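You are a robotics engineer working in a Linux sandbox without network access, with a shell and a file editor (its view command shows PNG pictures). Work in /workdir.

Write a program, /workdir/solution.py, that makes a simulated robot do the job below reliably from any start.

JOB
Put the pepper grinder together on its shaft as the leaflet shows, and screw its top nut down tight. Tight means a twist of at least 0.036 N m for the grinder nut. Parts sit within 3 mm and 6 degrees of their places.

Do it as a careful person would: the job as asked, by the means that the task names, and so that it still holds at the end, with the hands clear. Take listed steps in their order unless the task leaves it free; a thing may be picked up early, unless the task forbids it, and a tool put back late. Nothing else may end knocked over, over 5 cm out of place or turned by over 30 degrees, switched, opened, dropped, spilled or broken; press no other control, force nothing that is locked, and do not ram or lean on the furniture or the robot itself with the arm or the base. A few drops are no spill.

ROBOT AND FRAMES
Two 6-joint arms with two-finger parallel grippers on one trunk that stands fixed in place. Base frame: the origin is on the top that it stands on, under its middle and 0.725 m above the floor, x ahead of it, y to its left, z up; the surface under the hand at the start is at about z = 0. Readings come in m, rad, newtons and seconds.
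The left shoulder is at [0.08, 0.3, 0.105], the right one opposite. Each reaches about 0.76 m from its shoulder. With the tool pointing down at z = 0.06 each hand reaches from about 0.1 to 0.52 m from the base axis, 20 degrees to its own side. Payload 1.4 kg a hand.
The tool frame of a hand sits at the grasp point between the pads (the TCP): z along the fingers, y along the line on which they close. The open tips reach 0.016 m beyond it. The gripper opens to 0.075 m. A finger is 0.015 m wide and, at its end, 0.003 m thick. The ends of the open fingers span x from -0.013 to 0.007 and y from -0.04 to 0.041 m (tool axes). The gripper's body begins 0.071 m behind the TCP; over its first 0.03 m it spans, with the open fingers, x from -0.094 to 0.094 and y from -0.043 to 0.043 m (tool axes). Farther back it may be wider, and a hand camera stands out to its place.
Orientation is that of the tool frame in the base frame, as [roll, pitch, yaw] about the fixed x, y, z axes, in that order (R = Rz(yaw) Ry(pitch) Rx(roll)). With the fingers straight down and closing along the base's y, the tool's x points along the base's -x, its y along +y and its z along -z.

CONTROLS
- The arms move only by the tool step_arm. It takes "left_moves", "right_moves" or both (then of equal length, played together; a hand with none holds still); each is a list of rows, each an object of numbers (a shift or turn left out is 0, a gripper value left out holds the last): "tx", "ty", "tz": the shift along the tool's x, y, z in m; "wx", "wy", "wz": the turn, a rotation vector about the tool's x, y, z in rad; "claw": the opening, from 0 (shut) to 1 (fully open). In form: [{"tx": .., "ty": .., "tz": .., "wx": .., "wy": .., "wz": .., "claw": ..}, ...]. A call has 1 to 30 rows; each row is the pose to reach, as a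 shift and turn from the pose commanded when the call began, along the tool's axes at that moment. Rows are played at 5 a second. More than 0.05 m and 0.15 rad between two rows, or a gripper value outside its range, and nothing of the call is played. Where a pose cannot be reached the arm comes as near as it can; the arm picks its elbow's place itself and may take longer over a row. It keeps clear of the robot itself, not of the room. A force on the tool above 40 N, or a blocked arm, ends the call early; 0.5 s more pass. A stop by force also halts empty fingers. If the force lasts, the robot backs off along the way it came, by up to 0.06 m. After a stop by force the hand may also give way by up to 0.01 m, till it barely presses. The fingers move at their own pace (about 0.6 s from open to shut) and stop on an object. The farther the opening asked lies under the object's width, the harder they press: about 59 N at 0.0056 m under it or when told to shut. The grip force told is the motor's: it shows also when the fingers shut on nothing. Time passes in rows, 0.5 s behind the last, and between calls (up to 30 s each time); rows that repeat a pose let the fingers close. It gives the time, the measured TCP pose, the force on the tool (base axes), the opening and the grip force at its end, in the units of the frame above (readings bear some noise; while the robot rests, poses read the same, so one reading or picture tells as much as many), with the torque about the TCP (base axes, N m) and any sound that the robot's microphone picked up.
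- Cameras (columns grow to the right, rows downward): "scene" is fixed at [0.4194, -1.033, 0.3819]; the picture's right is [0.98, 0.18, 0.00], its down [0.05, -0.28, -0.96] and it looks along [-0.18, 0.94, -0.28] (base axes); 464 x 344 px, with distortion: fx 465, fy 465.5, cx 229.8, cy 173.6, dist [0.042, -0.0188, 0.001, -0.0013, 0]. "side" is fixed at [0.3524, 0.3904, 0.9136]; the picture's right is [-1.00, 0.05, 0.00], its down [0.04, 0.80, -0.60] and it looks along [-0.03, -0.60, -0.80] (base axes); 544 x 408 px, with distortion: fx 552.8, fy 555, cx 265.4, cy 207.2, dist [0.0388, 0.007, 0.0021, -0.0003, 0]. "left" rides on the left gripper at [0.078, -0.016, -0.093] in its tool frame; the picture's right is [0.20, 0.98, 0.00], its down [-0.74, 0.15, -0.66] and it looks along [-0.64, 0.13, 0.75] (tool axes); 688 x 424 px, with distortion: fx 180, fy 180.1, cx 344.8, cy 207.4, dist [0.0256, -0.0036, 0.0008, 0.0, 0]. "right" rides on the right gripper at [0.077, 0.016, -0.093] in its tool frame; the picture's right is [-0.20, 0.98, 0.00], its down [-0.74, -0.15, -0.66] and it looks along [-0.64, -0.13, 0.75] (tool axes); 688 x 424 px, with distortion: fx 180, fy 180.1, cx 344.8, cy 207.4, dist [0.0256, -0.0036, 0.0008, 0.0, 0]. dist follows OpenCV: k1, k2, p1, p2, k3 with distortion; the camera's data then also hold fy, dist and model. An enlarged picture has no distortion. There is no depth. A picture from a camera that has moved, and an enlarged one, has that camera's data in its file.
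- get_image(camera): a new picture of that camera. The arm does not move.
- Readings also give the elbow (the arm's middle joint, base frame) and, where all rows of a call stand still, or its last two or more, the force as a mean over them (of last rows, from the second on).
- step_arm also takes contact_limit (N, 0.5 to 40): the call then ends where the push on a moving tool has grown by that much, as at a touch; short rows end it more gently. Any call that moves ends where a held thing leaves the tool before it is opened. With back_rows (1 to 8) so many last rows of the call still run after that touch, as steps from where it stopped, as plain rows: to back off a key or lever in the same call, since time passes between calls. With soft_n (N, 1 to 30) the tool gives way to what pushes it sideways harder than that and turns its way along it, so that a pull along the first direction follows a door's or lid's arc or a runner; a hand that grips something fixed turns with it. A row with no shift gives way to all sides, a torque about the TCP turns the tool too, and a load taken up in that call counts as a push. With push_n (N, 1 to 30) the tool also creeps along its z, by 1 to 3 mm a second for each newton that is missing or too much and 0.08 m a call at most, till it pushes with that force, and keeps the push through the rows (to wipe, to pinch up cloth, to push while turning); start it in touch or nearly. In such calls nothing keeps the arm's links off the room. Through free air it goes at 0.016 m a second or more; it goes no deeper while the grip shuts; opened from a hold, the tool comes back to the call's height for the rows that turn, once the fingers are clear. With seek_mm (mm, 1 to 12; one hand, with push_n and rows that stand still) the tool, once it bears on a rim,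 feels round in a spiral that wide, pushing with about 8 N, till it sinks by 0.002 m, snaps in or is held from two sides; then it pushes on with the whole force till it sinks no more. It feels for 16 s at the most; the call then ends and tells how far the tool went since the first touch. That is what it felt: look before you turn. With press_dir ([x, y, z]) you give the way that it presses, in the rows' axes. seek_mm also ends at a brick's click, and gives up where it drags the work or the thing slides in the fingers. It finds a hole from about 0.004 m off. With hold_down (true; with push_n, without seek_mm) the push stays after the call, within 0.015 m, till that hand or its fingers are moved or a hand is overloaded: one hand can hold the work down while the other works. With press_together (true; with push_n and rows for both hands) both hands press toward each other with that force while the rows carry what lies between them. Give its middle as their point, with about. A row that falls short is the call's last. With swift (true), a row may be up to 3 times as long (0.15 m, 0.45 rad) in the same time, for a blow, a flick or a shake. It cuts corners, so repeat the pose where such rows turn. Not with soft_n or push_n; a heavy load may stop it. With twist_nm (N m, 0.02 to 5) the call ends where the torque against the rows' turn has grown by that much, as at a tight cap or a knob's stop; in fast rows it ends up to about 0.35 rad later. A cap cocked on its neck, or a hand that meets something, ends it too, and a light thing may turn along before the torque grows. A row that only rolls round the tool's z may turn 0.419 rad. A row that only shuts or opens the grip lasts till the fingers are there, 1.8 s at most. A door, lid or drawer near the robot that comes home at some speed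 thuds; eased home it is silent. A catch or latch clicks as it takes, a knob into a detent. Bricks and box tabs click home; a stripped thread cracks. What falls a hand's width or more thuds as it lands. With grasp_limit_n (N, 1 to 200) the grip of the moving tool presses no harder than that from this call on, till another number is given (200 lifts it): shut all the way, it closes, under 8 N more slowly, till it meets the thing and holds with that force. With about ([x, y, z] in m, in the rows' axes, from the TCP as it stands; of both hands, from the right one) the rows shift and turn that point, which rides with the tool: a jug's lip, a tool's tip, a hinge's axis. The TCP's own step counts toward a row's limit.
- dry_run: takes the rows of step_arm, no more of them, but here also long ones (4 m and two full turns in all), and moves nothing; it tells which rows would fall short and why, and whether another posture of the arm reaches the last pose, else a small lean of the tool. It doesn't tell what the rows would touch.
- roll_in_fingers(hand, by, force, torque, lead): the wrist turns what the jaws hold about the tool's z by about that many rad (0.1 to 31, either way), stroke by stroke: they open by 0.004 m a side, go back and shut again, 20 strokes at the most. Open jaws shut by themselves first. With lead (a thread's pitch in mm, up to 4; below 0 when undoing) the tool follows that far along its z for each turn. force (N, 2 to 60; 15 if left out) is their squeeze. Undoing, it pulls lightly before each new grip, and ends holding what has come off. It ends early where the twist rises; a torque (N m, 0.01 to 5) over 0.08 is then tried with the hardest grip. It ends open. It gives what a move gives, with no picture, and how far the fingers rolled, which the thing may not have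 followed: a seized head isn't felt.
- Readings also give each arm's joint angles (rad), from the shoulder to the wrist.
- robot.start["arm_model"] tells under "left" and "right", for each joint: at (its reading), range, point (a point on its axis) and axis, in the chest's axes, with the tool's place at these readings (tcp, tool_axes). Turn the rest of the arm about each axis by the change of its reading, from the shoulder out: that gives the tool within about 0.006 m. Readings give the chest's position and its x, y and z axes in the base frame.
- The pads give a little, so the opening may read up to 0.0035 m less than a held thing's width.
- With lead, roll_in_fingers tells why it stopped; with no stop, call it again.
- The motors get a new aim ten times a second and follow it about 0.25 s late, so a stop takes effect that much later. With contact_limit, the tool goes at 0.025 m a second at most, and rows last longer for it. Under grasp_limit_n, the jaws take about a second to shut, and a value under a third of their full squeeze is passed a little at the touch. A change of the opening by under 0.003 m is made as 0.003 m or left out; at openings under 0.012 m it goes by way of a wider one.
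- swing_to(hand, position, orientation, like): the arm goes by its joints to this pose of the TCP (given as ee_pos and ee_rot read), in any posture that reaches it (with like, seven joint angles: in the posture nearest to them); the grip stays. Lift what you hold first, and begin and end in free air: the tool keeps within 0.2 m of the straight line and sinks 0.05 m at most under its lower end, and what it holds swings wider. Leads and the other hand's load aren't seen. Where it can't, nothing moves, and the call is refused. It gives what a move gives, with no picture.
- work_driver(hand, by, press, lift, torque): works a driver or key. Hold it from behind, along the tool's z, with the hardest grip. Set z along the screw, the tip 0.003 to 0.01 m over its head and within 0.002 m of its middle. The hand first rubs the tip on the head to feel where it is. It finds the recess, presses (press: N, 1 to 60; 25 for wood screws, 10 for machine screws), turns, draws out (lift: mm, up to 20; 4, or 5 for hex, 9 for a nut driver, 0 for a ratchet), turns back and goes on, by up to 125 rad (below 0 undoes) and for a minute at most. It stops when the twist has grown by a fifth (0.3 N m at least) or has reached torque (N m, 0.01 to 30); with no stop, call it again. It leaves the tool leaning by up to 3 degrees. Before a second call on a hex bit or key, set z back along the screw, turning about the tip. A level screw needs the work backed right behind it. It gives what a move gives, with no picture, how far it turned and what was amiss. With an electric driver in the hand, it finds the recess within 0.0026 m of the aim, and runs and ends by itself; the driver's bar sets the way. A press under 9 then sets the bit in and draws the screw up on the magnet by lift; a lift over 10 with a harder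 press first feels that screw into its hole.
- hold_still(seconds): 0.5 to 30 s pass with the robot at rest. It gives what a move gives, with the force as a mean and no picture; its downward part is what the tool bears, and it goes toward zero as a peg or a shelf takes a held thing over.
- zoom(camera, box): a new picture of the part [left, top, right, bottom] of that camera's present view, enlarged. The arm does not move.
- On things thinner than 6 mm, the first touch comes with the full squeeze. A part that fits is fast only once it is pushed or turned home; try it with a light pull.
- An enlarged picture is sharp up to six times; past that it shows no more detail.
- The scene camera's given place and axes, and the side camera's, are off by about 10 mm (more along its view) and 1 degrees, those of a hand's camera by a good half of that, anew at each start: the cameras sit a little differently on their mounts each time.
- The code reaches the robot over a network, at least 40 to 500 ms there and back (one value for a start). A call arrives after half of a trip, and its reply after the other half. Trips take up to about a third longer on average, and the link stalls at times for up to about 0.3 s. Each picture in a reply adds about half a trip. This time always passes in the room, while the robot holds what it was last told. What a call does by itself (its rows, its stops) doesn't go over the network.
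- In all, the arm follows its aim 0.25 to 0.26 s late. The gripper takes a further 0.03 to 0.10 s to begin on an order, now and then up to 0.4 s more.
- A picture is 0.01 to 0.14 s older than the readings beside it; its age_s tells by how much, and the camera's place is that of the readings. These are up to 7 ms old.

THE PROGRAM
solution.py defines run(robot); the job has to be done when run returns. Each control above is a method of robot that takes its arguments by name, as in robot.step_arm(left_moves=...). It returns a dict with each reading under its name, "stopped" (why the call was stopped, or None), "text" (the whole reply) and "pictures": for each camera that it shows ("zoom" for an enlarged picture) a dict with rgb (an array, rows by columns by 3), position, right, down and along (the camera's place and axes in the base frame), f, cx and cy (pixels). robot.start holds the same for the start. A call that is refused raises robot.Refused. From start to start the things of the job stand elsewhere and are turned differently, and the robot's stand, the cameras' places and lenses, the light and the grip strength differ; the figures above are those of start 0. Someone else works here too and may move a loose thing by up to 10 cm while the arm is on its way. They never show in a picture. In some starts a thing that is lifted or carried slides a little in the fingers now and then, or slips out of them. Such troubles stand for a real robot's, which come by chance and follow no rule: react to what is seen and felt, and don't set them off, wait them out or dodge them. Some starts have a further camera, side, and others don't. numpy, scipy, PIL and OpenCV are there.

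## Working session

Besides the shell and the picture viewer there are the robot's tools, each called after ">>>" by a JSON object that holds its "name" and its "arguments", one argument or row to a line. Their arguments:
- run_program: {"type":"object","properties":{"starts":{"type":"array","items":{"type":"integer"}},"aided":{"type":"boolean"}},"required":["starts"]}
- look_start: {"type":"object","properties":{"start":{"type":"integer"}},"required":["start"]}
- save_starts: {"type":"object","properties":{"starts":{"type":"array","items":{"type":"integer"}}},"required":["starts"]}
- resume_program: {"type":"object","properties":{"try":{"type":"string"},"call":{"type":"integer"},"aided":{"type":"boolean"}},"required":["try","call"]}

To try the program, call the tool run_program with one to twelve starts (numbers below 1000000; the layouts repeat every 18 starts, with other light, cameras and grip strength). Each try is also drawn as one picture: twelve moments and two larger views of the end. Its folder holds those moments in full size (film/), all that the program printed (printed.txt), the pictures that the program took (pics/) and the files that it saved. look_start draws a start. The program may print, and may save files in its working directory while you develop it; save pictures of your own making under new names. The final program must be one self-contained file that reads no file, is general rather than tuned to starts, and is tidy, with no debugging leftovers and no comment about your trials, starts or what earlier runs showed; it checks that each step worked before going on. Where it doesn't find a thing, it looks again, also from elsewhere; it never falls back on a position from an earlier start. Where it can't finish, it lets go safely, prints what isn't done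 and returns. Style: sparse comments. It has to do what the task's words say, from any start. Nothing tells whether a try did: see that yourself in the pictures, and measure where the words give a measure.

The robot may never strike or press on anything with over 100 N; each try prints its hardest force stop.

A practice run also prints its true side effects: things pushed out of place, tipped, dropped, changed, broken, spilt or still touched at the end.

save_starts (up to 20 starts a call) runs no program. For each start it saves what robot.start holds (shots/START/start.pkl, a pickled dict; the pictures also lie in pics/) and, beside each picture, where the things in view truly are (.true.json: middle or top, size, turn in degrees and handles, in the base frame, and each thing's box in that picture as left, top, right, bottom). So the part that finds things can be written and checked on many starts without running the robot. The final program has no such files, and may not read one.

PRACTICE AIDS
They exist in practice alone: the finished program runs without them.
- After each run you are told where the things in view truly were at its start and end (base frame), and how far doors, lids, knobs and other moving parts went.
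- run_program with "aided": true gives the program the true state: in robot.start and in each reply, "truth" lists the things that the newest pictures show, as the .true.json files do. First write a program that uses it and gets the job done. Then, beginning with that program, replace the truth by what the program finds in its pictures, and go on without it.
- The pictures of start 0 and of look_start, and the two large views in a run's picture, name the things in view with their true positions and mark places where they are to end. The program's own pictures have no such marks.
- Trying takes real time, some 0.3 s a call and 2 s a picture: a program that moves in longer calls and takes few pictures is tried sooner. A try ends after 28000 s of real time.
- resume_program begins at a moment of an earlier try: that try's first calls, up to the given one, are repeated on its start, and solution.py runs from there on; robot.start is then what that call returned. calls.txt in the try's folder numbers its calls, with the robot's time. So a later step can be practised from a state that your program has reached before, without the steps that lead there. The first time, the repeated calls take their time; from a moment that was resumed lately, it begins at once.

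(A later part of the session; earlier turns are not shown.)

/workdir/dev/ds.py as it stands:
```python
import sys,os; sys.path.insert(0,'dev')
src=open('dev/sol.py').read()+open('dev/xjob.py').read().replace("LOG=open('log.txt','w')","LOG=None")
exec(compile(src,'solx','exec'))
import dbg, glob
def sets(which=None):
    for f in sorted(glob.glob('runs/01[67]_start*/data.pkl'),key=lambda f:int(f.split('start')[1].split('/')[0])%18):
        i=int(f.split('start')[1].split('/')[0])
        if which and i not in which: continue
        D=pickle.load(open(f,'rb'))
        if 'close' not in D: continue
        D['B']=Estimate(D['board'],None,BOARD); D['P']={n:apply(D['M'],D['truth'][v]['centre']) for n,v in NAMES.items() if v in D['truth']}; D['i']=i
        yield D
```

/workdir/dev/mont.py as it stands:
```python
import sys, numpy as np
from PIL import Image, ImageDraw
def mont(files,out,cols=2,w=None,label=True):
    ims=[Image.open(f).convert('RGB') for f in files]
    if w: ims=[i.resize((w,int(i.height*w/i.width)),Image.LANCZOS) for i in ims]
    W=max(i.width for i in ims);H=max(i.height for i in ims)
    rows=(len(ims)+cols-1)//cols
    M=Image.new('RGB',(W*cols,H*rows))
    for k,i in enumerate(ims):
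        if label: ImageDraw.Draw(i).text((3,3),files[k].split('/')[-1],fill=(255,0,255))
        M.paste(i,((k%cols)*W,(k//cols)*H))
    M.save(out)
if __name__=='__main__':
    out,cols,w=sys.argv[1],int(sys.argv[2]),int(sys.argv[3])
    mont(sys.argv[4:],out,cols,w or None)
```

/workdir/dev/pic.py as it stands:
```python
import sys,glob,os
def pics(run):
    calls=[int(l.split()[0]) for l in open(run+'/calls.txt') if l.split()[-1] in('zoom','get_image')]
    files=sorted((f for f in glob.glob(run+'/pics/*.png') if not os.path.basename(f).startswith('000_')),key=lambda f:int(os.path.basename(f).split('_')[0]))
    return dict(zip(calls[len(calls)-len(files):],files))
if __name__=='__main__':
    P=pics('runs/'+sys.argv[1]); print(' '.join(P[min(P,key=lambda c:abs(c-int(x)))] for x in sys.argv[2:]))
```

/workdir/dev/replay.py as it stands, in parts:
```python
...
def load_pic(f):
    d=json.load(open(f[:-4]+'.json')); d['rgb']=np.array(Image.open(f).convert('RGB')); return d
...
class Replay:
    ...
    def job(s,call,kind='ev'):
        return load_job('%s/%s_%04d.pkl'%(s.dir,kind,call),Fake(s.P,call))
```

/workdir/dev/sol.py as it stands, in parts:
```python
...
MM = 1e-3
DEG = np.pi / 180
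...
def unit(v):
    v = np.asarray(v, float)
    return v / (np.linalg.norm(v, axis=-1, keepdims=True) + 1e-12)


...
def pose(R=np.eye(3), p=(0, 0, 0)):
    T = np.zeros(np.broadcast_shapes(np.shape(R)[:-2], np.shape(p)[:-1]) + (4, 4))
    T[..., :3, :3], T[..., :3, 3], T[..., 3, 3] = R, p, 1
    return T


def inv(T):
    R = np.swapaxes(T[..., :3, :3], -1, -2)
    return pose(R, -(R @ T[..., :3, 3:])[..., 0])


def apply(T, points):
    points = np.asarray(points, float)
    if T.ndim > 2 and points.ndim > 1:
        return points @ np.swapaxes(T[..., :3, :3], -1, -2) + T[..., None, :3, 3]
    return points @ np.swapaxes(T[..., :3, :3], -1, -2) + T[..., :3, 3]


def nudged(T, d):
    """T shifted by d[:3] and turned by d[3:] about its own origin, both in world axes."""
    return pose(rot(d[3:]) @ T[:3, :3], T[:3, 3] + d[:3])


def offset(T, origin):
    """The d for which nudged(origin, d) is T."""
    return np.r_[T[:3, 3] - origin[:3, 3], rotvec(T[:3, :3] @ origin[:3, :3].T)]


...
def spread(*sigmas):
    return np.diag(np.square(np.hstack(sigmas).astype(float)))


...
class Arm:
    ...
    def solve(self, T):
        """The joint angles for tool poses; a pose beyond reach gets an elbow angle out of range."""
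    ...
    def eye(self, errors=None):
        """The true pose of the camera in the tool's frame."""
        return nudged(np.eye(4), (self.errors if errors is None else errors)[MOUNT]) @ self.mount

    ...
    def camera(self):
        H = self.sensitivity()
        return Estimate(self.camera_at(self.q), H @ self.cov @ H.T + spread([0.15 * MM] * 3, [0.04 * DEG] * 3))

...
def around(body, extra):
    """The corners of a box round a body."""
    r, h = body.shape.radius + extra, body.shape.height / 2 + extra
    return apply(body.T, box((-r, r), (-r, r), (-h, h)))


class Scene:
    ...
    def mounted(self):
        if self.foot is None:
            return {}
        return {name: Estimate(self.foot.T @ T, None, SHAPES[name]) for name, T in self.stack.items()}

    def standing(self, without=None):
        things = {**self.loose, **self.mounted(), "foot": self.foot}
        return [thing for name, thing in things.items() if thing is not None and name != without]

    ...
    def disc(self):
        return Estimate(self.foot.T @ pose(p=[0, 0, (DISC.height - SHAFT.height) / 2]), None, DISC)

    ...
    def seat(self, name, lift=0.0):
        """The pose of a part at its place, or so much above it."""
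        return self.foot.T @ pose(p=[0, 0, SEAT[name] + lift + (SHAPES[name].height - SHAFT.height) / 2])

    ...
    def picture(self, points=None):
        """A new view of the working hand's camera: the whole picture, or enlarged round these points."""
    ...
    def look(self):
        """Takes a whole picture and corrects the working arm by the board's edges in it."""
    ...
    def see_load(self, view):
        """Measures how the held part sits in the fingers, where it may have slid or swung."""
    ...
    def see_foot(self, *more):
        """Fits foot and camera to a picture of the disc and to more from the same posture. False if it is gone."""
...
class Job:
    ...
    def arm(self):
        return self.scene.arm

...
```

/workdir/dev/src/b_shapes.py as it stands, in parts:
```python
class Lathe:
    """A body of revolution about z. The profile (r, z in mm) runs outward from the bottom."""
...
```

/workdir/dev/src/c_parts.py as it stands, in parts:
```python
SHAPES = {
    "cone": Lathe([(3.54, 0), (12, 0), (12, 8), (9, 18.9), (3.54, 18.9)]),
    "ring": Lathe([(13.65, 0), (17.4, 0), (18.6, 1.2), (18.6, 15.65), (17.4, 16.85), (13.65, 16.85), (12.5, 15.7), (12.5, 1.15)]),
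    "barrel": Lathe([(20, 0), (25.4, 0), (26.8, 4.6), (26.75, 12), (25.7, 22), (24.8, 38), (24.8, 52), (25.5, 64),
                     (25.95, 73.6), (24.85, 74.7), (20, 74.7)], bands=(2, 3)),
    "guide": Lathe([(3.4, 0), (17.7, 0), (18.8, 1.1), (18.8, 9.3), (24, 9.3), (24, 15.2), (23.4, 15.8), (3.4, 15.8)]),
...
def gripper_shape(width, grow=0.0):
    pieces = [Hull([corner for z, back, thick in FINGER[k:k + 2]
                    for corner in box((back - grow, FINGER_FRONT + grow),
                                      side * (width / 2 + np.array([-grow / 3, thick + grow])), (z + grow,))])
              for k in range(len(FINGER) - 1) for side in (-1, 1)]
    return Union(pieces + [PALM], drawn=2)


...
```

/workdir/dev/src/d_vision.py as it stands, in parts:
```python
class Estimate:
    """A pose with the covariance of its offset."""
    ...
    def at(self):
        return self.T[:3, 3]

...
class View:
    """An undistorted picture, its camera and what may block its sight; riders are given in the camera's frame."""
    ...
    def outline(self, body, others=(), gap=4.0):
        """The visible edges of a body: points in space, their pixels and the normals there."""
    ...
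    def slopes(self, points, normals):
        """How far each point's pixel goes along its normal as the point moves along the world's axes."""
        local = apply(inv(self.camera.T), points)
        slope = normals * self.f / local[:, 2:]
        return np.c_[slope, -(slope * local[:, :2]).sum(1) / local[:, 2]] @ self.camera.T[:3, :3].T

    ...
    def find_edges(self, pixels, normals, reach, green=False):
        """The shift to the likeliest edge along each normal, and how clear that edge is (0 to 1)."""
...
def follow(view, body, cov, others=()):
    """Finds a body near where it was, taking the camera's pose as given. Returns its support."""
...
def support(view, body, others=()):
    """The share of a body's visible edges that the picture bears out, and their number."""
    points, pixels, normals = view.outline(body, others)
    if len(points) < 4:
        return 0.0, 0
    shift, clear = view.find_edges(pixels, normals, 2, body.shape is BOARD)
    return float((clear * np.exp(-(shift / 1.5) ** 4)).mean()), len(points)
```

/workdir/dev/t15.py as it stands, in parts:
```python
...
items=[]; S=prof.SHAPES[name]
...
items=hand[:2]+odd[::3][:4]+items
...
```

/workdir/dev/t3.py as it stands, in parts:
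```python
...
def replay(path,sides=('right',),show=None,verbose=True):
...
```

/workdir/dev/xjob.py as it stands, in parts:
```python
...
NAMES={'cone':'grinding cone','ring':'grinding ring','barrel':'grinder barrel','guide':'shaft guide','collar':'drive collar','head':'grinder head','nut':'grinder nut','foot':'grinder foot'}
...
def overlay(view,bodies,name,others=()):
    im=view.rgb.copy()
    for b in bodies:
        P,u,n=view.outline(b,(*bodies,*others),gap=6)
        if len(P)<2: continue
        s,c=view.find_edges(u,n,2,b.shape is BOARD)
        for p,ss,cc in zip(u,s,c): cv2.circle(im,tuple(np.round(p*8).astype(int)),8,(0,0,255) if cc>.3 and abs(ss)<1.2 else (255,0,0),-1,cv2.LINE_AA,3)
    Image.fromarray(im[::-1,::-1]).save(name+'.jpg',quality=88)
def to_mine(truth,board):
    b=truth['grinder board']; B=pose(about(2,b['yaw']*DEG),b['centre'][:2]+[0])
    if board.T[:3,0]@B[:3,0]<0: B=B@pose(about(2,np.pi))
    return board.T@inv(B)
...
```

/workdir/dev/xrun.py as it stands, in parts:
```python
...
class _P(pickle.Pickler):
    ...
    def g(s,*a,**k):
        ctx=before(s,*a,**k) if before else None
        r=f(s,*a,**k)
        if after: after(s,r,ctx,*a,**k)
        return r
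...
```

```bash
cd /workdir && cat dev/t15.py | head -70; python - <<'E'
import json,glob,collections
d=json.load(open(glob.glob('shots/0/pics/*scene.true.json')[0]))
print(type(d), d if isinstance(d,dict) and len(str(d))<10 else str(d)[:900])
import pickle
for i in range(0,18,2):
    s=pickle.load(open(f'shots/{i}/start.pkl','rb')); print(i,{k:(p['position'],round(p['f'])) for k,p in s['pictures'].items() if k in('scene','side')})
E
```

```text
from ds import *
import prof
name=sys.argv[1]
rec={}
for f in ('dev/rec_collar.pkl','dev/rec_ring.pkl'):
    rec.update({i:(T,s) for i,n,T,s in pickle.load(open(f,'rb')) if n==name})
items=[]; S=prof.SHAPES[name]
for D in sets():
    if D['i'] not in rec: continue
    T,s=rec[D['i']]; tilt=D['truth'][NAMES[name]].get('tilt') or 0
    if tilt not in (0,90,180) or abs(angle(T[:3,2],UP)/DEG-tilt)>6: continue
    ax=UP if tilt==0 else -UP if tilt==180 else unit(T[:3,2]*[1,1,0])
    for m,f,z in D['close']:
        if m!=name: continue
        d=dict(z); v=prof.View(dict(rgb=cv2.imdecode(d['jpg'],1),f=d['f'][0],fy=d['f'][1],cx=d['c'][0]+.5,cy=d['c'][1]+.5),prof.Estimate(d['T']))
        zc=ground_level(D['B'],T[:3,3])+depth_of(S,ax)
        oth=[prof.Estimate(pose(p=q),None,prof.SHAPES[k]) for k,q in D['P'].items() if k!=name]+[prof.Estimate(D['board'],None,prof.BOARD)]
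        cov=spread([.003,.003,5e-4],[3e-3,3e-3,.05])
        e=prof.Estimate(pose(turn_between(UP,ax),[*T[:2,3],zc]),cov,S); prof.search(v,e,oth); prof.fit([v],[e],(5,3,2),oth)
        if prof.support(v,e,oth)[0]<.4: continue
        items.append((v,prof.Estimate(e.T@pose(p=[0,0,-S.height/2]),cov),oth))
F=pickle.load(open('runs/011_start0/data.pkl','rb'))['fits']; hand=[]
for x in F:
    if name in x['name'] and ('lift' in x['name'] or 'tip' in x['name']):
        v=prof.View(dict(rgb=x['rgb'],f=x['f'][0],fy=x['f'][1],cx=x['c'][0]+.5,cy=x['c'][1]+.5),prof.Estimate(x['cam']),(),[prof.Estimate(T,None,prof.gripper_shape(w,.0006)) for T,w in x['riders']])
        T=[T for n,T in x['bodies'] if name in n][0]; oth=[prof.Estimate(T,None,prof.SHAPES['foot']) for n,T in x['bodies'] if 'foot' in n]
        hand.append((v,prof.Estimate(T@pose(p=[0,0,-S.height/2]),spread([.002]*3,[.03]*3)),oth))
odd=[it for it in items if it[1].axis[2]<.9]
items=hand[:2]+odd[::3][:4]+items
P={}
P['nut']=(dict(R=8.85,H=16.4,g=10.1,z1=13.35,rt=5.9,rh=3.3,cb=.3),lambda p:[(p['rh'],0),(p['R'],0),(p['R'],p['g']),(p['R'],p['z1']),(p['rt'],p['H']),(0,p['H']),(0,12),(p['rh'],12)],(2,),'R')
P['collar']=(dict(R=7.82,H=16,c=.5,rh=3.4,cb=.5),lambda p:[(p['rh'],0),(p['R']-p['c'],0),(p['R'],p['c']),(p['R'],p['H']-p['c']),(p['R']-p['c'],p['H']),(p['rh'],p['H'])],(),'R')
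P['ring']=(dict(R=18.66,H=16.8,c=1.1,ri=12.62,ci=1.2),lambda p:[(p['ri']+p['ci'],0),(p['R']-p['c'],0),(p['R'],p['c']),(p['R'],p['H']-p['c']),(p['R']-p['c'],p['H']),(p['ri']+p['ci'],p['H']),(p['ri'],p['H']-p['ci']),(p['ri'],p['ci'])],(),'R')
P['barrel']=(dict(R=26,Rb=26.2,H=74.8,b0=3.9,b1=11.7,r1=25.8,r2=24.8,r3=24.8,r4=25.5,c=1.1,ri=20,r0=26.4,rl=25.3),lambda p:[(p['ri'],0),(p['rl'],0),(p['Rb'],p['b0']),(p['r0'],p['b1']),(p['r1'],22),(p['r2'],38),(p['r3'],52),(p['r4'],64),(p['R'],p['H']-p['c']),(p['R']-p['c'],p['H']),(p['ri'],p['H'])],(2,3),'R')
S=prof.fitprof(name,items,par=P.get(name),fixed=['cb'],sig=.7,reaches=(4,3,3,2,2,2))
ims=[];ss=[]
for vw,b,o in items:
    e=prof.Estimate(b.T@pose(p=[0,0,S.height/2]),None,S); ss.append(prof.support(vw,e,o)[0])
    k=min(4,130/(S.bound*vw.scale(e.at)))
    if len(ims)<7: ims.append(dbg.draw(vw,[e],k=k,crop=(e.at,140),gap=12/k))
print(np.round(ss,2))
dbg.grid(ims,7,'dev/m_%s.png'%name)
<class 'dict'> {'time_s': 0.0, 'things': [{'name': 'grinding cone', 'centre': [0.371, -0.392, 0.022], 'size': [0.024, 0.024, 0.019], 'yaw': 109.0, 'tilt': 0, 'foot_top_z': [0.012, 0.031], 'box': [261, 264, 276, 282]}, {'name': 'grinding ring', 'centre': [0.518, -0.272, 0.021], 'size': [0.038, 0.038, 0.017], 'yaw': 83.0, 'tilt': 0, 'foot_top_z': [0.012, 0.029], 'box': [348, 238, 371, 256]}, {'name': 'grinder barrel', 'centre': [0.255, -0.075, 0.05], 'size': [0.052, 0.052, 0.075], 'yaw': 110.0, 'tilt': 0, 'foot_top_z': [0.012, 0.087], 'box': [218, 168, 243, 207]}, {'name': 'shaft guide', 'centre': [0.356, -0.278, 0.02], 'size': [0.048, 0.048, 0.016], 'yaw': -123.0, 'tilt': 0, 'foot_top_z': [0.012, 0.028], 'box': [253, 232, 280, 250]}, {'name': 'drive collar', 'centre': [0.374, -0.042, 0.02], 'size': [0.016, 0.016, 0.016], 'yaw': -102.0, 'tilt': 0, 'foot_top_z':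 [0.012, 0.028], 'box': [281, 193, 288, 202]
0 {'scene': (array([ 0.4194, -1.033 ,  0.3819]), 465), 'side': (array([0.3524, 0.3904, 0.9136]), 553)}
2 {'scene': (array([-0.4684,  0.3066,  0.321 ]), 465), 'side': (array([-0.1525,  0.2237,  0.8816]), 553)}
4 {'scene': (array([ 1.1414, -0.3667,  0.4062]), 378), 'side': (array([-0.3298,  0.1676,  0.704 ]), 553)}
6 {'scene': (array([-0.2897, -0.2929,  0.366 ]), 465), 'side': (array([ 1.1544, -0.1743,  0.6144]), 530)}
8 {'scene': (array([-0.521 ,  0.2385,  0.3385]), 465), 'side': (array([0.8114, 0.2151, 0.8101]), 553)}
10 {'scene': (array([-0.1888,  0.5633,  0.3712]), 436), 'side': (array([-0.6487, -0.0594,  0.9784]), 553)}
12 {'scene': (array([-0.4747,  0.0231,  0.523 ]), 391), 'side': (array([-1.0226, -0.2446,  1.1077]), 553)}
14 {'scene': (array([ 1.0639, -0.3459,  0.5026]), 456), 'side': (array([-0.2163, -0.1839,  0.7641]), 553)}
16 {'scene': (array([-0.4526, -0.0741,  0.532 ]), 374), 'side': (array([0.7202, 0.2892, 0.8878]), 553)}
```

```bash
cd /workdir && cat dev/prof.py; python - <<'E'
import json,glob,collections
S=collections.defaultdict(collections.Counter)
for f in glob.glob('shots/*/pics/*.true.json'):
    for t in json.load(open(f))['things']:
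        if t.get('tilt',0)==0 and 'size' in t and ('grind' in t['name'] or 'guide' in t['name'] or 'collar' in t['name']): S[t['name']][tuple(t['size'])+(t['centre'][2],*t.get('foot_top_z',()))]+=1
for k,v in S.items(): print(k,v.most_common(4))
E
```

```text
from t1 import *
def head_prof(p):
    zs=[0,.06,.16,.3,.45,.6,.73,.84,.92,.97]
    return [(p['rh'],0)]+[(p['r%d'%k],z*p['H']) for k,z in enumerate(zs)]+[(p['rh'],p['H'])]
PAR={
'cone':(dict(R=12,H=19,z1=8,rt=9,rh=3.5,rm=10.6),lambda p:[(p['rh'],0),(p['R'],0),(p['R'],p['z1']),(p['rt'],p['H']),(p['rh'],p['H'])],(),'R'),
'ring':(dict(R=19,H=17,c=1.2,ri=12.8,ci=1.2,cb=1.),lambda p:[(p['ri']+p['ci'],0),(p['R']-p['cb'],0),(p['R'],p['cb']),(p['R'],p['H']-p['c']),(p['R']-p['c'],p['H']),(p['ri']+p['ci'],p['H']),(p['ri'],p['H']-p['ci']),(p['ri'],p['ci'])],(),'R'),
'barrel':(dict(R=26,Rb=26,H=75,b0=3,b1=10,r1=25,r2=24,r3=24.5,r4=25.5,c=1.2,ri=20,r0=25.8),lambda p:[(p['ri'],0),(p['Rb']-1,0),(p['Rb'],p['b0']),(p['r0'],p['b1']),(p['r1'],22),(p['r2'],38),(p['r3'],52),(p['r4'],64),(p['R'],p['H']-p['c']),(p['R']-p['c'],p['H']),(p['ri'],p['H'])],(2,3),'R'),
'guide':(dict(R=24,H=16,rb=18,zf=9,c=.7,rh=3.5,ci=.7),lambda p:[(p['rh'],0),(p['rb'],0),(p['rb'],p['zf']),(p['R'],p['zf']),(p['R'],p['H']-p['c']),(p['R']-p['c'],p['H']),(p['rh']+p['ci'],p['H']),(p['rh'],p['H']-p['ci'])],(),'R'),
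'collar':(dict(R=8,H=16,c=.7,rh=3.5,ci=.7,cb=.7),lambda p:[(p['rh']+p['ci'],0),(p['R']-p['cb'],0),(p['R'],p['cb']),(p['R'],p['H']-p['c']),(p['R']-p['c'],p['H']),(p['rh']+p['ci'],p['H']),(p['rh'],p['H']-p['ci']),(p['rh'],p['ci'])],(),'R'),
'head':(dict(H=31,rh=3.5,**{'r%d'%k:r for k,r in enumerate([21,23,25,26,26,24.6,22,18.5,14,9.5])}),head_prof,(),'H'),
'nut':(dict(R=8.85,H=17,g=10,z1=13.8,rt=5.2),lambda p:[(3.5,0),(p['R'],0),(p['R'],p['g']),(p['R'],p['z1']),(p['rt'],p['H']),(0,p['H']),(0,12),(3.5,12)],(2,),'R'),
'foot':(dict(R=29,h=12,c=1,rs=3,H=136,rt=1.6,ct=1.5,cb=1),lambda p:[(0,0),(p['R']-p['cb'],0),(p['R'],p['cb']),(p['R'],p['h']-p['c']),(p['R']-p['c'],p['h']),(p['rs'],p['h']),(p['rs'],p['H']-p['ct']),(p['rt'],p['H']),(0,p['H'])],(),'R'),
}
def fitprof(n,items,sig=.7,reaches=(8,6,4,3,2,2,2),par=None,fixed=None,sig_of={}):
    """items: (view, Estimate with prior cov (origin = base), others)"""
    p,fn,bands,fx=par or PAR[n]; p=dict(p); fx=fixed or [fx]; keys=[k for k in p if k not in fx]; p0=dict(p); K=len(keys)
    org=[b.T.copy() for v,b,o in items]
    for reach in reaches:
        S=Lathe(fn(p),bands); base=np.array(fn(p),float)
        dP=np.array([(np.array(fn({**p,k:p[k]+1e-3}),float)-base)/1e-3*MM for k in keys])
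        N=K+6*len(items); A=np.zeros((N,N)); g=np.zeros(N); Js=[];rs=[];ws=[]
        sg=np.array([sig_of.get(k,sig) for k in keys])
        A[:K,:K]=np.diag(1/sg**2); g[:K]=np.array([p0[k]-p[k] for k in keys])/sg**2
        for m,(v,b,oth) in enumerate(items):
            sl=slice(K+6*m,K+6*m+6); Pi=np.linalg.inv(b.cov); A[sl,sl]=Pi; g[sl]=Pi@offset(org[m],b.T)
            e=Estimate(b.T@pose(p=[0,0,S.height/2]),None,S); P,u,nn=v.outline(e,oth,gap=3); idx=S.debug[v.debug]
            if len(P)<5: continue
            s,c=v.find_edges(u,nn,reach); loc=apply(inv(v.camera.T),P); sl_=nn*v.f/loc[:,2:]; sl_=np.c_[sl_,-(sl_*loc[:,:2]).sum(1)/loc[:,2]]@v.camera.T[:3,:3].T
            J=np.zeros((len(P),N)); J[:,sl]=np.c_[sl_,np.cross(P-b.at,sl_)]
            l=apply(inv(b.T),P); rad=unit(l*[1,1,0])@b.T[:3,:3].T; i0=idx.astype(int); fr=(idx-i0)[None,:,None]
            d=dP[:,i0]*(1-fr)+dP[:,(i0+1)%len(base)]*fr
            J[:,:K]=(d[...,0]*(sl_*rad).sum(1)+d[...,1]*(sl_@b.axis)).T
            Js.append(J);rs.append(s);ws.append(c**2*min(1,100/len(P))/.4**2)
        J=np.vstack(Js);r=np.hstack(rs);w=np.hstack(ws);st=np.zeros(N)
        for wd in np.geomspace(reach,max(reach/4,.6),5):
            ww=w/(1+((r-J@st)/wd)**2)**2; I=A+(J.T*ww)@J; st=np.linalg.solve(I,g+J.T@(ww*r))
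        for k,x in zip(keys,st): p[k]+=x
        for m,(v,b,o) in enumerate(items): b.T=nudged(b.T,st[K+6*m:K+6*m+6])
    sd=np.sqrt(np.diag(np.linalg.inv(I)))[:K]
    print(n,' '.join('%s=%.2f(%.2f)'%(k,p[k],s) for k,s in zip(keys,sd))); print('   ',[tuple(round(float(x),2) for x in v) for v in fn(p)])
    return Lathe(fn(p),bands)
N={'cone':'grinding cone','ring':'grinding ring','barrel':'grinder barrel','guide':'shaft guide','collar':'drive collar','head':'grinder head','nut':'grinder nut','foot':'grinder foot'}
if __name__=='__main__':
    D=pickle.load(open('dev/sets.pkl','rb')); ims=[]
    for n,v in D['sets'].items():
        t=D['truth'][N[n]]; items=[]
        for p,T,cov,l in v:
            vw=View(p,Estimate(T)); S=SHAPES[n]
            b=Estimate(pose(p=t['centre'][:2]+[BOARD_TOP+S.height/2]),spread([.003,.003,1e-3],[3e-3]*3),S); fit([vw],[b],(20,12,8,5))
            oth=[Estimate(pose(p=[.3322,-.1632,.08]),None,SHAPES['foot'])] if n=='head' else []
            items.append((vw,Estimate(b.T@pose(p=[0,0,-S.height/2]),spread([.003,.003,5e-4],[4e-3]*3)),oth)); items[-1][1].T[2,3]=.012
        S=fitprof(n,items,fixed=['R'] if n in('foot','cone','nut','guide') else ['none'],reaches=(12,10,8,6,4,3,2,2,2))
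        for vw,b,o in items:
            e=Estimate(b.T@pose(p=[0,0,S.height/2]),None,S); print('     ',b.at*1e3,support(vw,e))
            ims.append(dbg.draw(vw,[e],k=1.5,crop=(e.at if n!='foot' else e.at+[0,0,-.05 if len(ims)%2==0 else .06],240),gap=8))
    dbg.grid(ims[:8],4,'dev/m.png'); dbg.grid(ims[8:],4,'dev/m2.png')
grinding cone [((0.024, 0.024, 0.019, 0.022, 0.012, 0.031), 264), ((0.024, 0.024, 0.019, 0.01, 0.0, 0.019), 32)]
grinding ring [((0.038, 0.038, 0.017, 0.021, 0.012, 0.029), 296)]
shaft guide [((0.048, 0.048, 0.016, 0.02, 0.012, 0.028), 260), ((0.048, 0.048, 0.016, 0.008, 0.0, 0.016), 36)]
drive collar [((0.016, 0.016, 0.016, 0.02, 0.012, 0.028), 248), ((0.016, 0.016, 0.016, 0.008, 0.0, 0.016), 16)]
grinder head [((0.052, 0.052, 0.031, 0.028, 0.012, 0.043), 312)]
grinder nut [((0.018, 0.018, 0.017, 0.021, 0.012, 0.029), 196), ((0.018, 0.018, 0.017, 0.009, 0.0, 0.017), 68)]
grinder foot [((0.058, 0.058, 0.136, 0.08, 0.012, 0.148), 312)]
grinder board [((0.44, 0.3, 0.012, 0.006, 0.0, 0.012), 312)]
grinder leaflet [((0.42, 0.193, 0.265, 0.133, 0.0, 0.265), 312)]
grinder barrel [((0.052, 0.052, 0.075, 0.05, 0.012, 0.087), 276)]
```

```bash
cd /workdir && cat > dev/prof2.py <<'E'
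exec(open('/workdir/dev/replay.py').read())
import collections
def collect(runs):
    items=collections.defaultdict(list)
    for run in runs:
        R=Replay(run); cnt=collections.Counter()
        for e in R.events:
            if 'truth' not in e or e['kind']=='track': continue
            c=e['call']; job=R.job(c); s=job.scene; n=job.todo[0]; t=e['truth']; B=to_mine(t,s.board)
            if (t[NAMES['foot']].get('tilt') or 0)>0: continue
            tr=lambda k:s.foot.at+B[:3,:3]@(np.array(t[NAMES[k]]['centre'])-t[NAMES['foot']]['centre'])
            try:
                if e['kind']=='watch':
                    if cnt[n]>4 or (t[NAMES[n]].get('tilt') or 0)>2: continue
                    v=s.picture(around(s.arm.held,.006)); s.see_load(v)
                    if not s.see_foot(v): continue
                    v2=View(load_pic(R.P[s.robot.n]),s.arm.camera(),v.blockers,v.riders); nf=support(v2,s.foot,s.standing('foot'))
                    cnt[n]+=1; h=s.arm.held; v.riders.pop(); v.camera=Estimate(s.arm.camera().T)
                    items[n].append(dict(run=run,call=c,kind='held',rgb=v.rgb,f=v.f,c=v.c,cam=v.camera.T,riders=[(r.T,s.arm.width) for r in v.riders],T=h.T,true=tr(n),nf=nf[1],others=[(k,o.T) for k,o in {**s.mounted(),'foot':s.foot}.items()]))
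                else:
                    if sorted(k for k in R.P if k>c)[:3]!=[c+1,c+2,c+3]: continue
                    s.look()
                    if not s.see_foot(): continue
                    v=s.picture(around(s.disc(),.006)); T=s.seat(n); T[:3,3]=tr(n)
                    p=Estimate(T,None,SHAPES[n])
                    if follow(v,p,spread(0.0015,0.0015,0.002,[DEG]*3),s.standing(n))<.45: continue
                    true=tr(n)
                    if n in('cone','guide','collar','head','nut'): true[:2]=s.foot.at[:2]
                    items[n].append(dict(run=run,call=c,kind='seat',rgb=v.rgb,f=v.f,c=v.c,cam=v.camera.T,riders=[(r.T,s.arm.width) for r in v.riders],T=p.T,true=true,nf=300,others=[(k,o.T) for k,o in {**s.mounted(),'foot':s.foot}.items() if k!=n]))
            except Trouble: pass
    return items
def mk(it):
    v=View(dict(rgb=it['rgb'],f=it['f'][0],fy=it['f'][1],cx=it['c'][0]+.5,cy=it['c'][1]+.5),Estimate(it['cam']),(),[Estimate(T,None,gripper_shape(w,.0006)) for T,w in it['riders']])
    return v,[Estimate(T,None,SHAPES[k]) for k,T in it['others']]
def along_profile(base,rz):
    a,d=base,np.roll(base,-1,0)-base
    t=np.clip(((rz[:,None]-a)*d).sum(2)/(d*d).sum(1),0,1); dist=np.linalg.norm(a+t[...,None]*d-rz[:,None],axis=2); i=dist.argmin(1)
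    return i,t[np.arange(len(i)),i]
def fitprof(n,its,p,fn,bands=(),fixed=(),sig=.7,reaches=(4,3,3,2,2,2),name=None):
    p=dict(p); keys=[k for k in p if k not in fixed]; p0=dict(p); K=len(keys); items=[]; H0=SHAPES[n].height
    for it in its:
        v,oth=mk(it); ray=unit(it['T'][:3,3]-it['cam'][:3,3]); sd=(.0006 if it['kind']=='held' else .0005) if it['nf']>110 else .003
        cov=spread([.002]*3,[(.02 if it['kind']=='held' else .01)]*3); cov[:3,:3]+=np.outer(ray,ray)*(sd**2-.002**2)
        items.append((v,Estimate(it['T']@pose(p=[0,0,-H0/2]),cov),oth,pose(it['T'][:3,:3],it['true'])@pose(p=[0,0,-H0/2])))
    for reach in reaches:
        S=Lathe(fn(p),bands); base=np.array(fn(p),float)
        dP=np.array([(np.array(fn({**p,k:p[k]+1e-3}),float)-base)/1e-3*MM for k in keys]).reshape(K,len(base),2)
        N=K+6*len(items); A=np.zeros((N,N)); g=np.zeros(N); Js=[];rs=[];ws=[]
        A[:K,:K]=np.eye(K)/sig**2; g[:K]=np.array([p0[k]-p[k] for k in keys])/sig**2
        for m,(v,b,oth,org) in enumerate(items):
            sl=slice(K+6*m,K+6*m+6); Pi=np.linalg.inv(b.cov); A[sl,sl]=Pi; g[sl]=Pi@offset(org,b.T)
            e=Estimate(b.T@pose(p=[0,0,S.height/2]),None,S); P,u,nn=v.outline(e,oth,gap=3)
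            if len(P)<5: continue
            s,c=v.find_edges(u,nn,reach); sl_=v.slopes(P,nn)
            J=np.zeros((len(P),N)); J[:,sl]=np.c_[sl_,np.cross(P-b.at,sl_)]
            l=apply(inv(b.T),P); rad=unit(l*[1,1,0])@b.T[:3,:3].T; i0,fr=along_profile(base,np.c_[np.hypot(l[:,0],l[:,1]),l[:,2]]/MM); fr=fr[None,:,None]
            d=dP[:,i0]*(1-fr)+dP[:,(i0+1)%len(base)]*fr
            J[:,:K]=(d[...,0]*(sl_*rad).sum(1)+d[...,1]*(sl_@b.axis)).T
            Js.append(J);rs.append(s);ws.append(c**2*min(1,60/len(P))/.4**2)
        J=np.vstack(Js);r=np.hstack(rs);w=np.hstack(ws);st=np.zeros(N)
        for wd in np.geomspace(reach,max(reach/3,.8),5):
            ww=w/(1+((r-J@st)/wd)**2)**2; I=A+(J.T*ww)@J; st=np.linalg.solve(I,g+J.T@(ww*r))
        for k,x in zip(keys,st): p[k]+=x
        for m,(v,b,o,_) in enumerate(items): b.T=nudged(b.T,st[K+6*m:K+6*m+6])
    sd=np.sqrt(np.diag(np.linalg.inv(I)))[:K]
    print(n,' '.join('%s=%.2f(%.2f)'%(k,p[k],s) for k,s in zip(keys,sd))); print('   ',[tuple(round(float(x),2) for x in v) for v in fn(p)])
    S=Lathe(fn(p),bands); out=collections.defaultdict(list)
    for m,((v,b,oth,org),it) in enumerate(zip(items,its)):
        e=Estimate(b.T@pose(p=[0,0,S.height/2]),None,S); sh=follow(v,e,spread([.002]*3,[2*DEG]*3),oth); ray=unit(e.at-v.camera.at)
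        out[it['run'][4:],it['kind']].append((sh,(apply(org,[0,0,S.height/2])-e.at)@ray*1e3))
        if name and m%max(len(its)//6,1)==0: overlay(v,[e],'/tmp/%s_%02d'%(name,m),oth)
    print('   ',' | '.join('%s %s %.2f %.1f'%(*k,*np.mean(x,0)) for k,x in out.items()))
    return S
if __name__=='__main__':
    items=collect(['019_start%d'%k for k in (0,2,4,5,10,11)])
    pickle.dump(dict(items),open('/tmp/items.pkl','wb')); print({k:len(v) for k,v in items.items()})
E
time python dev/prof2.py
```

```text
{'cone': 22, 'ring': 29, 'barrel': 34, 'guide': 31, 'collar': 21, 'head': 31, 'nut': 76}
real	2m10.603s
user	2m5.348s
sys	0m5.463s
```

```bash
cd /workdir && cat > /tmp/b.py <<'E'
__name__='x'
exec(open('/workdir/dev/prof2.py').read())
items=pickle.load(open('/tmp/items.pkl','rb'))
hp=[(19.8, 0), (22.3, 1.25), (23.85, 3.1), (25, 5.6), (25.9, 8.7), (26.15, 12.2), (25.8, 15.6),(25.1, 19), (23.5, 22.2), (21.4, 25), (18.9, 27.4), (15, 29.4), (11, 30.6)]
P={}
P['head']=(dict(H=31.2,**{'r%d'%k:r for k,(r,z) in enumerate(hp)}),lambda p:[(8.5,0)]+[(p['r%d'%k],z*p['H']/31.2) for k,(r,z) in enumerate(hp)]+[(3.25,p['H']),(3.25,16),(8.5,16)],())
P['cone']=(dict(R=12,H=18.9,z1=8,rt=9),lambda p:[(3.54,0),(p['R'],0),(p['R'],p['z1']),(p['rt'],p['H']),(3.54,p['H'])],())
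P['ring']=(dict(R=18.6,H=16.85,c=1.2,ri=12.5),lambda p:[(p['ri']+1.15,0),(p['R']-p['c'],0),(p['R'],p['c']),(p['R'],p['H']-p['c']),(p['R']-p['c'],p['H']),(p['ri']+1.15,p['H']),(p['ri'],p['H']-1.15),(p['ri'],1.15)],())
P['barrel']=(dict(R=25.95,Rb=26.8,H=74.7,b0=4.6,b1=12,r1=25.7,r2=24.8,r3=24.8,r4=25.5,c=1.1,r0=26.75,rl=25.4),lambda p:[(20,0),(p['rl'],0),(p['Rb'],p['b0']),(p['r0'],p['b1']),(p['r1'],22),(p['r2'],38),(p['r3'],52),(p['r4'],64),(p['R'],p['H']-p['c']),(p['R']-p['c'],p['H']),(20,p['H'])],(2,3))
P['guide']=(dict(R=24,H=15.8,rb=18.8,zf=9.3,c=.6,cb=1.1),lambda p:[(3.4,0),(p['rb']-p['cb'],0),(p['rb'],p['cb']),(p['rb'],p['zf']),(p['R'],p['zf']),(p['R'],p['H']-p['c']),(p['R']-p['c'],p['H']),(3.4,p['H'])],())
P['collar']=(dict(R=7.72,H=15.8,c=.52),lambda p:[(4,0),(p['R']-p['c'],0),(p['R'],p['c']),(p['R'],p['H']-p['c']),(p['R']-p['c'],p['H']),(4,p['H']),(3.35,p['H']-.65),(3.35,.65)],())
P['nut']=(dict(R=8.85,H=16.45,g=10.3,z1=13.45,rt=5.95),lambda p:[(3.2,0),(p['R'],0),(p['R'],p['g']),(p['R'],p['z1']),(p['rt'],p['H']),(0,p['H']),(0,12),(3.2,12)],(2,))
for n in sys.argv[1:]:
    p,fn,b=P[n]; its=items[n][::2] if n=='nut' else items[n]
    fitprof(n,its,p,fn,b,fixed=list(p),reaches=(2,))
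    fitprof(n,its,p,fn,b,name=n)
E
(python /tmp/b.py head cone ring > /tmp/o1 2>&1 & python /tmp/b.py barrel guide collar nut > /tmp/o2 2>&1; wait); cat /tmp/o1 /tmp/o2; python dev/mont.py /tmp/m.png 3 560 $(ls /tmp/head_*.jpg | head -6)
```

```text
head 
    [(8.5, 0.0), (19.8, 0.0), (22.3, 1.25), (23.85, 3.1), (25.0, 5.6), (25.9, 8.7), (26.15, 12.2), (25.8, 15.6), (25.1, 19.0), (23.5, 22.2), (21.4, 25.0), (18.9, 27.4), (15.0, 29.4), (11.0, 30.6), (3.25, 31.2), (3.25, 16.0), (8.5, 16.0)]
    start0 held 0.65 1.0 | start0 seat 0.72 2.8 | start2 held 0.68 1.8 | start2 seat 0.75 2.8 | start4 held 0.71 1.1 | start4 seat 0.75 2.5 | start5 held 0.69 0.3 | start5 seat 0.73 1.7 | start10 held 0.65 0.6 | start10 seat 0.70 3.2 | start11 held 0.61 4.7
head H=31.49(0.04) r0=18.68(0.09) r1=22.43(0.03) r2=23.83(0.03) r3=25.82(0.02) r4=26.35(0.03) r5=26.85(0.03) r6=26.05(0.05) r7=25.36(0.03) r8=23.93(0.02) r9=21.35(0.02) r10=19.41(0.02) r11=14.95(0.04) r12=11.94(0.05)
    [(8.5, 0.0), (18.68, 0.0), (22.43, 1.26), (23.83, 3.13), (25.82, 5.65), (26.35, 8.78), (26.85, 12.31), (26.05, 15.75), (25.36, 19.18), (23.93, 22.41), (21.35, 25.24), (19.41, 27.66), (14.95, 29.68), (11.94, 30.89), (3.25, 31.49), (3.25, 16.0), (8.5, 16.0)]
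    start0 held 0.76 0.1 | start0 seat 0.70 -0.7 | start2 held 0.82 0.7 | start2 seat 0.78 0.8 | start4 held 0.80 -0.2 | start4 seat 0.74 -0.6 | start5 held 0.81 -0.9 | start5 seat 0.70 -0.4 | start10 held 0.78 -0.2 | start10 seat 0.71 0.2 | start11 held 0.76 2.5
cone 
    [(3.54, 0.0), (12.0, 0.0), (12.0, 8.0), (9.0, 18.9), (3.54, 18.9)]
    start0 held 0.50 0.6 | start0 seat 0.63 0.3 | start2 held 0.77 0.5 | start2 seat 0.78 1.0 | start4 held 0.56 -0.3 | start4 seat 0.61 0.2 | start5 held 0.54 0.6 | start5 seat 0.64 0.2 | start10 held 0.53 0.6 | start10 seat 0.55 0.2 | start11 held 0.59 0.3 | start11 seat 0.48 0.2
cone R=11.97(0.01) H=19.00(0.02) z1=7.96(0.08) rt=9.00(0.01)
    [(3.54, 0.0), (11.97, 0.0), (11.97, 7.96), (9.0, 19.0), (3.54, 19.0)]
    start0 held 0.51 0.2 | start0 seat 0.64 0.1 | start2 held 0.77 0.1 | start2 seat 0.78 0.8 | start4 held 0.57 -0.8 | start4 seat 0.61 -0.2 | start5 held 0.55 0.3 | start5 seat 0.64 0.2 | start10 held 0.54 0.4 | start10 seat 0.55 -0.0 | start11 held 0.62 -0.3 | start11 seat 0.48 -0.0
ring 
    [(13.65, 0.0), (17.4, 0.0), (18.6, 1.2), (18.6, 15.65), (17.4, 16.85), (13.65, 16.85), (12.5, 15.7), (12.5, 1.15)]
    start0 held 0.73 0.9 | start0 seat 0.70 2.0 | start2 held 0.79 1.0 | start2 seat 0.69 2.1 | start4 held 0.77 0.6 | start4 seat 0.69 1.0 | start5 held 0.76 1.7 | start5 seat 0.70 1.5 | start10 held 0.75 1.8 | start10 seat 0.74 1.4 | start11 held 0.74 1.2 | start11 seat 0.71 1.1
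ring R=18.75(0.02) H=16.97(0.01) c=1.16(0.00) ri=12.62(0.02)
    [(13.77, 0.0), (17.59, 0.0), (18.75, 1.16), (18.75, 15.81), (17.59, 16.97), (13.77, 16.97), (12.62, 15.82), (12.62, 1.15)]
    start0 held 0.73 -0.4 | start0 seat 0.69 0.4 | start2 held 0.80 -0.3 | start2 seat 0.69 0.5 | start4 held 0.77 -0.7 | start4 seat 0.69 -0.6 | start5 held 0.76 0.5 | start5 seat 0.70 -0.0 | start10 held 0.75 0.6 | start10 seat 0.73 -0.1 | start11 held 0.74 0.0 | start11 seat 0.71 -0.5
barrel 
    [(20.0, 0.0), (25.4, 0.0), (26.8, 4.6), (26.75, 12.0), (25.7, 22.0), (24.8, 38.0), (24.8, 52.0), (25.5, 64.0), (25.95, 73.6), (24.85, 74.7), (20.0, 74.7)]
    start0 held 0.64 0.6 | start0 seat 0.72 0.9 | start2 held 0.68 0.4 | start2 seat 0.80 1.4 | start4 held 0.70 0.6 | start4 seat 0.75 0.9 | start5 held 0.64 0.5 | start5 seat 0.77 0.5 | start10 held 0.67 0.7 | start10 seat 0.73 1.7 | start11 held 0.67 0.1 | start11 seat 0.72 0.9
barrel R=26.02(0.03) Rb=27.19(0.03) H=74.70(0.05) b0=4.76(0.04) b1=11.96(0.04) r1=26.22(0.03) r2=25.27(0.03) r3=25.21(0.03) r4=25.99(0.04) c=0.84(0.01) r0=27.08(0.03) rl=25.88(0.04)
    [(20.0, 0.0), (25.88, 0.0), (27.19, 4.76), (27.08, 11.96), (26.22, 22.0), (25.27, 38.0), (25.21, 52.0), (25.99, 64.0), (26.02, 73.86), (25.18, 74.7), (20.0, 74.7)]
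    start0 held 0.74 0.2 | start0 seat 0.72 0.2 | start2 held 0.75 -0.1 | start2 seat 0.77 0.5 | start4 held 0.73 0.0 | start4 seat 0.75 -0.5 | start5 held 0.71 -0.0 | start5 seat 0.76 -0.9 | start10 held 0.77 0.2 | start10 seat 0.73 0.9 | start11 held 0.75 -0.2 | start11 seat 0.73 0.0
guide 
    [(3.4, 0.0), (17.7, 0.0), (18.8, 1.1), (18.8, 9.3), (24.0, 9.3), (24.0, 15.2), (23.4, 15.8), (3.4, 15.8)]
    start0 held 0.72 0.4 | start0 seat 0.73 -1.0 | start2 held 0.73 -0.4 | start2 seat 0.74 -0.9 | start4 held 0.73 -0.3 | start4 seat 0.71 -1.0 | start5 held 0.70 -1.0 | start5 seat 0.69 -1.2 | start10 held 0.75 0.0 | start10 seat 0.74 -0.0 | start11 held 0.75 -0.1 | start11 seat 0.78 -0.7
guide R=23.88(0.02) H=15.89(0.02) rb=18.71(0.02) zf=9.46(0.02) c=0.59(0.00) cb=1.12(0.02)
    [(3.4, 0.0), (17.6, 0.0), (18.71, 1.12), (18.71, 9.46), (23.88, 9.46), (23.88, 15.3), (23.29, 15.89), (3.4, 15.89)]
    start0 held 0.74 0.5 | start0 seat 0.72 -0.0 | start2 held 0.77 -0.2 | start2 seat 0.73 0.1 | start4 held 0.75 -0.1 | start4 seat 0.75 0.2 | start5 held 0.77 -0.6 | start5 seat 0.73 0.1 | start10 held 0.77 0.3 | start10 seat 0.75 0.9 | start11 held 0.78 -0.0 | start11 seat 0.77 0.2
collar 
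    [(4.0, 0.0), (7.2, 0.0), (7.72, 0.52), (7.72, 15.28), (7.2, 15.8), (4.0, 15.8), (3.35, 15.15), (3.35, 0.65)]
    start0 held 0.71 1.2 | start0 seat 0.65 1.7 | start2 held 0.74 0.9 | start2 seat 0.71 2.7 | start4 held 0.74 0.5 | start4 seat 0.65 1.4 | start5 held 0.72 1.2 | start5 seat 0.68 2.1 | start10 held 0.74 0.8 | start10 seat 0.66 1.6 | start11 held 0.74 1.5 | start11 seat 0.73 2.9
collar R=7.86(0.01) H=15.89(0.02) c=0.55(0.01)
    [(4.0, 0.0), (7.3, 0.0), (7.86, 0.55), (7.86, 15.33), (7.3, 15.89), (4.0, 15.89), (3.35, 15.24), (3.35, 0.65)]
    start0 held 0.71 0.3 | start0 seat 0.67 0.2 | start2 held 0.75 -0.0 | start2 seat 0.70 0.9 | start4 held 0.75 -0.7 | start4 seat 0.68 -0.6 | start5 held 0.72 0.3 | start5 seat 0.68 -0.0 | start10 held 0.73 -0.1 | start10 seat 0.66 -0.2 | start11 held 0.73 0.5 | start11 seat 0.76 0.7
nut 
    [(3.2, 0.0), (8.85, 0.0), (8.85, 10.3), (8.85, 13.45), (5.95, 16.45), (0.0, 16.45), (0.0, 12.0), (3.2, 12.0)]
    start0 held 0.69 0.1 | start0 seat 0.69 0.2 | start2 held 0.74 -0.8 | start2 seat 0.71 0.5 | start4 held 0.69 -0.4 | start4 seat 0.68 -0.3 | start5 held 0.75 0.2 | start5 seat 0.68 0.1 | start10 held 0.77 -0.9 | start10 seat 0.70 -0.2 | start11 held 0.76 0.1 | start11 seat 0.69 0.3
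nut R=8.90(0.01) H=16.40(0.01) g=10.38(0.01) z1=13.42(0.01) rt=5.92(0.01)
    [(3.2, 0.0), (8.9, 0.0), (8.9, 10.38), (8.9, 13.42), (5.92, 16.4), (0.0, 16.4), (0.0, 12.0), (3.2, 12.0)]
    start0 held 0.68 0.2 | start0 seat 0.70 0.2 | start2 held 0.73 -0.6 | start2 seat 0.72 0.2 | start4 held 0.67 -0.6 | start4 seat 0.69 -0.5 | start5 held 0.75 0.4 | start5 seat 0.70 0.1 | start10 held 0.77 -0.6 | start10 seat 0.71 -0.2 | start11 held 0.75 0.2 | start11 seat 0.71 0.1
```

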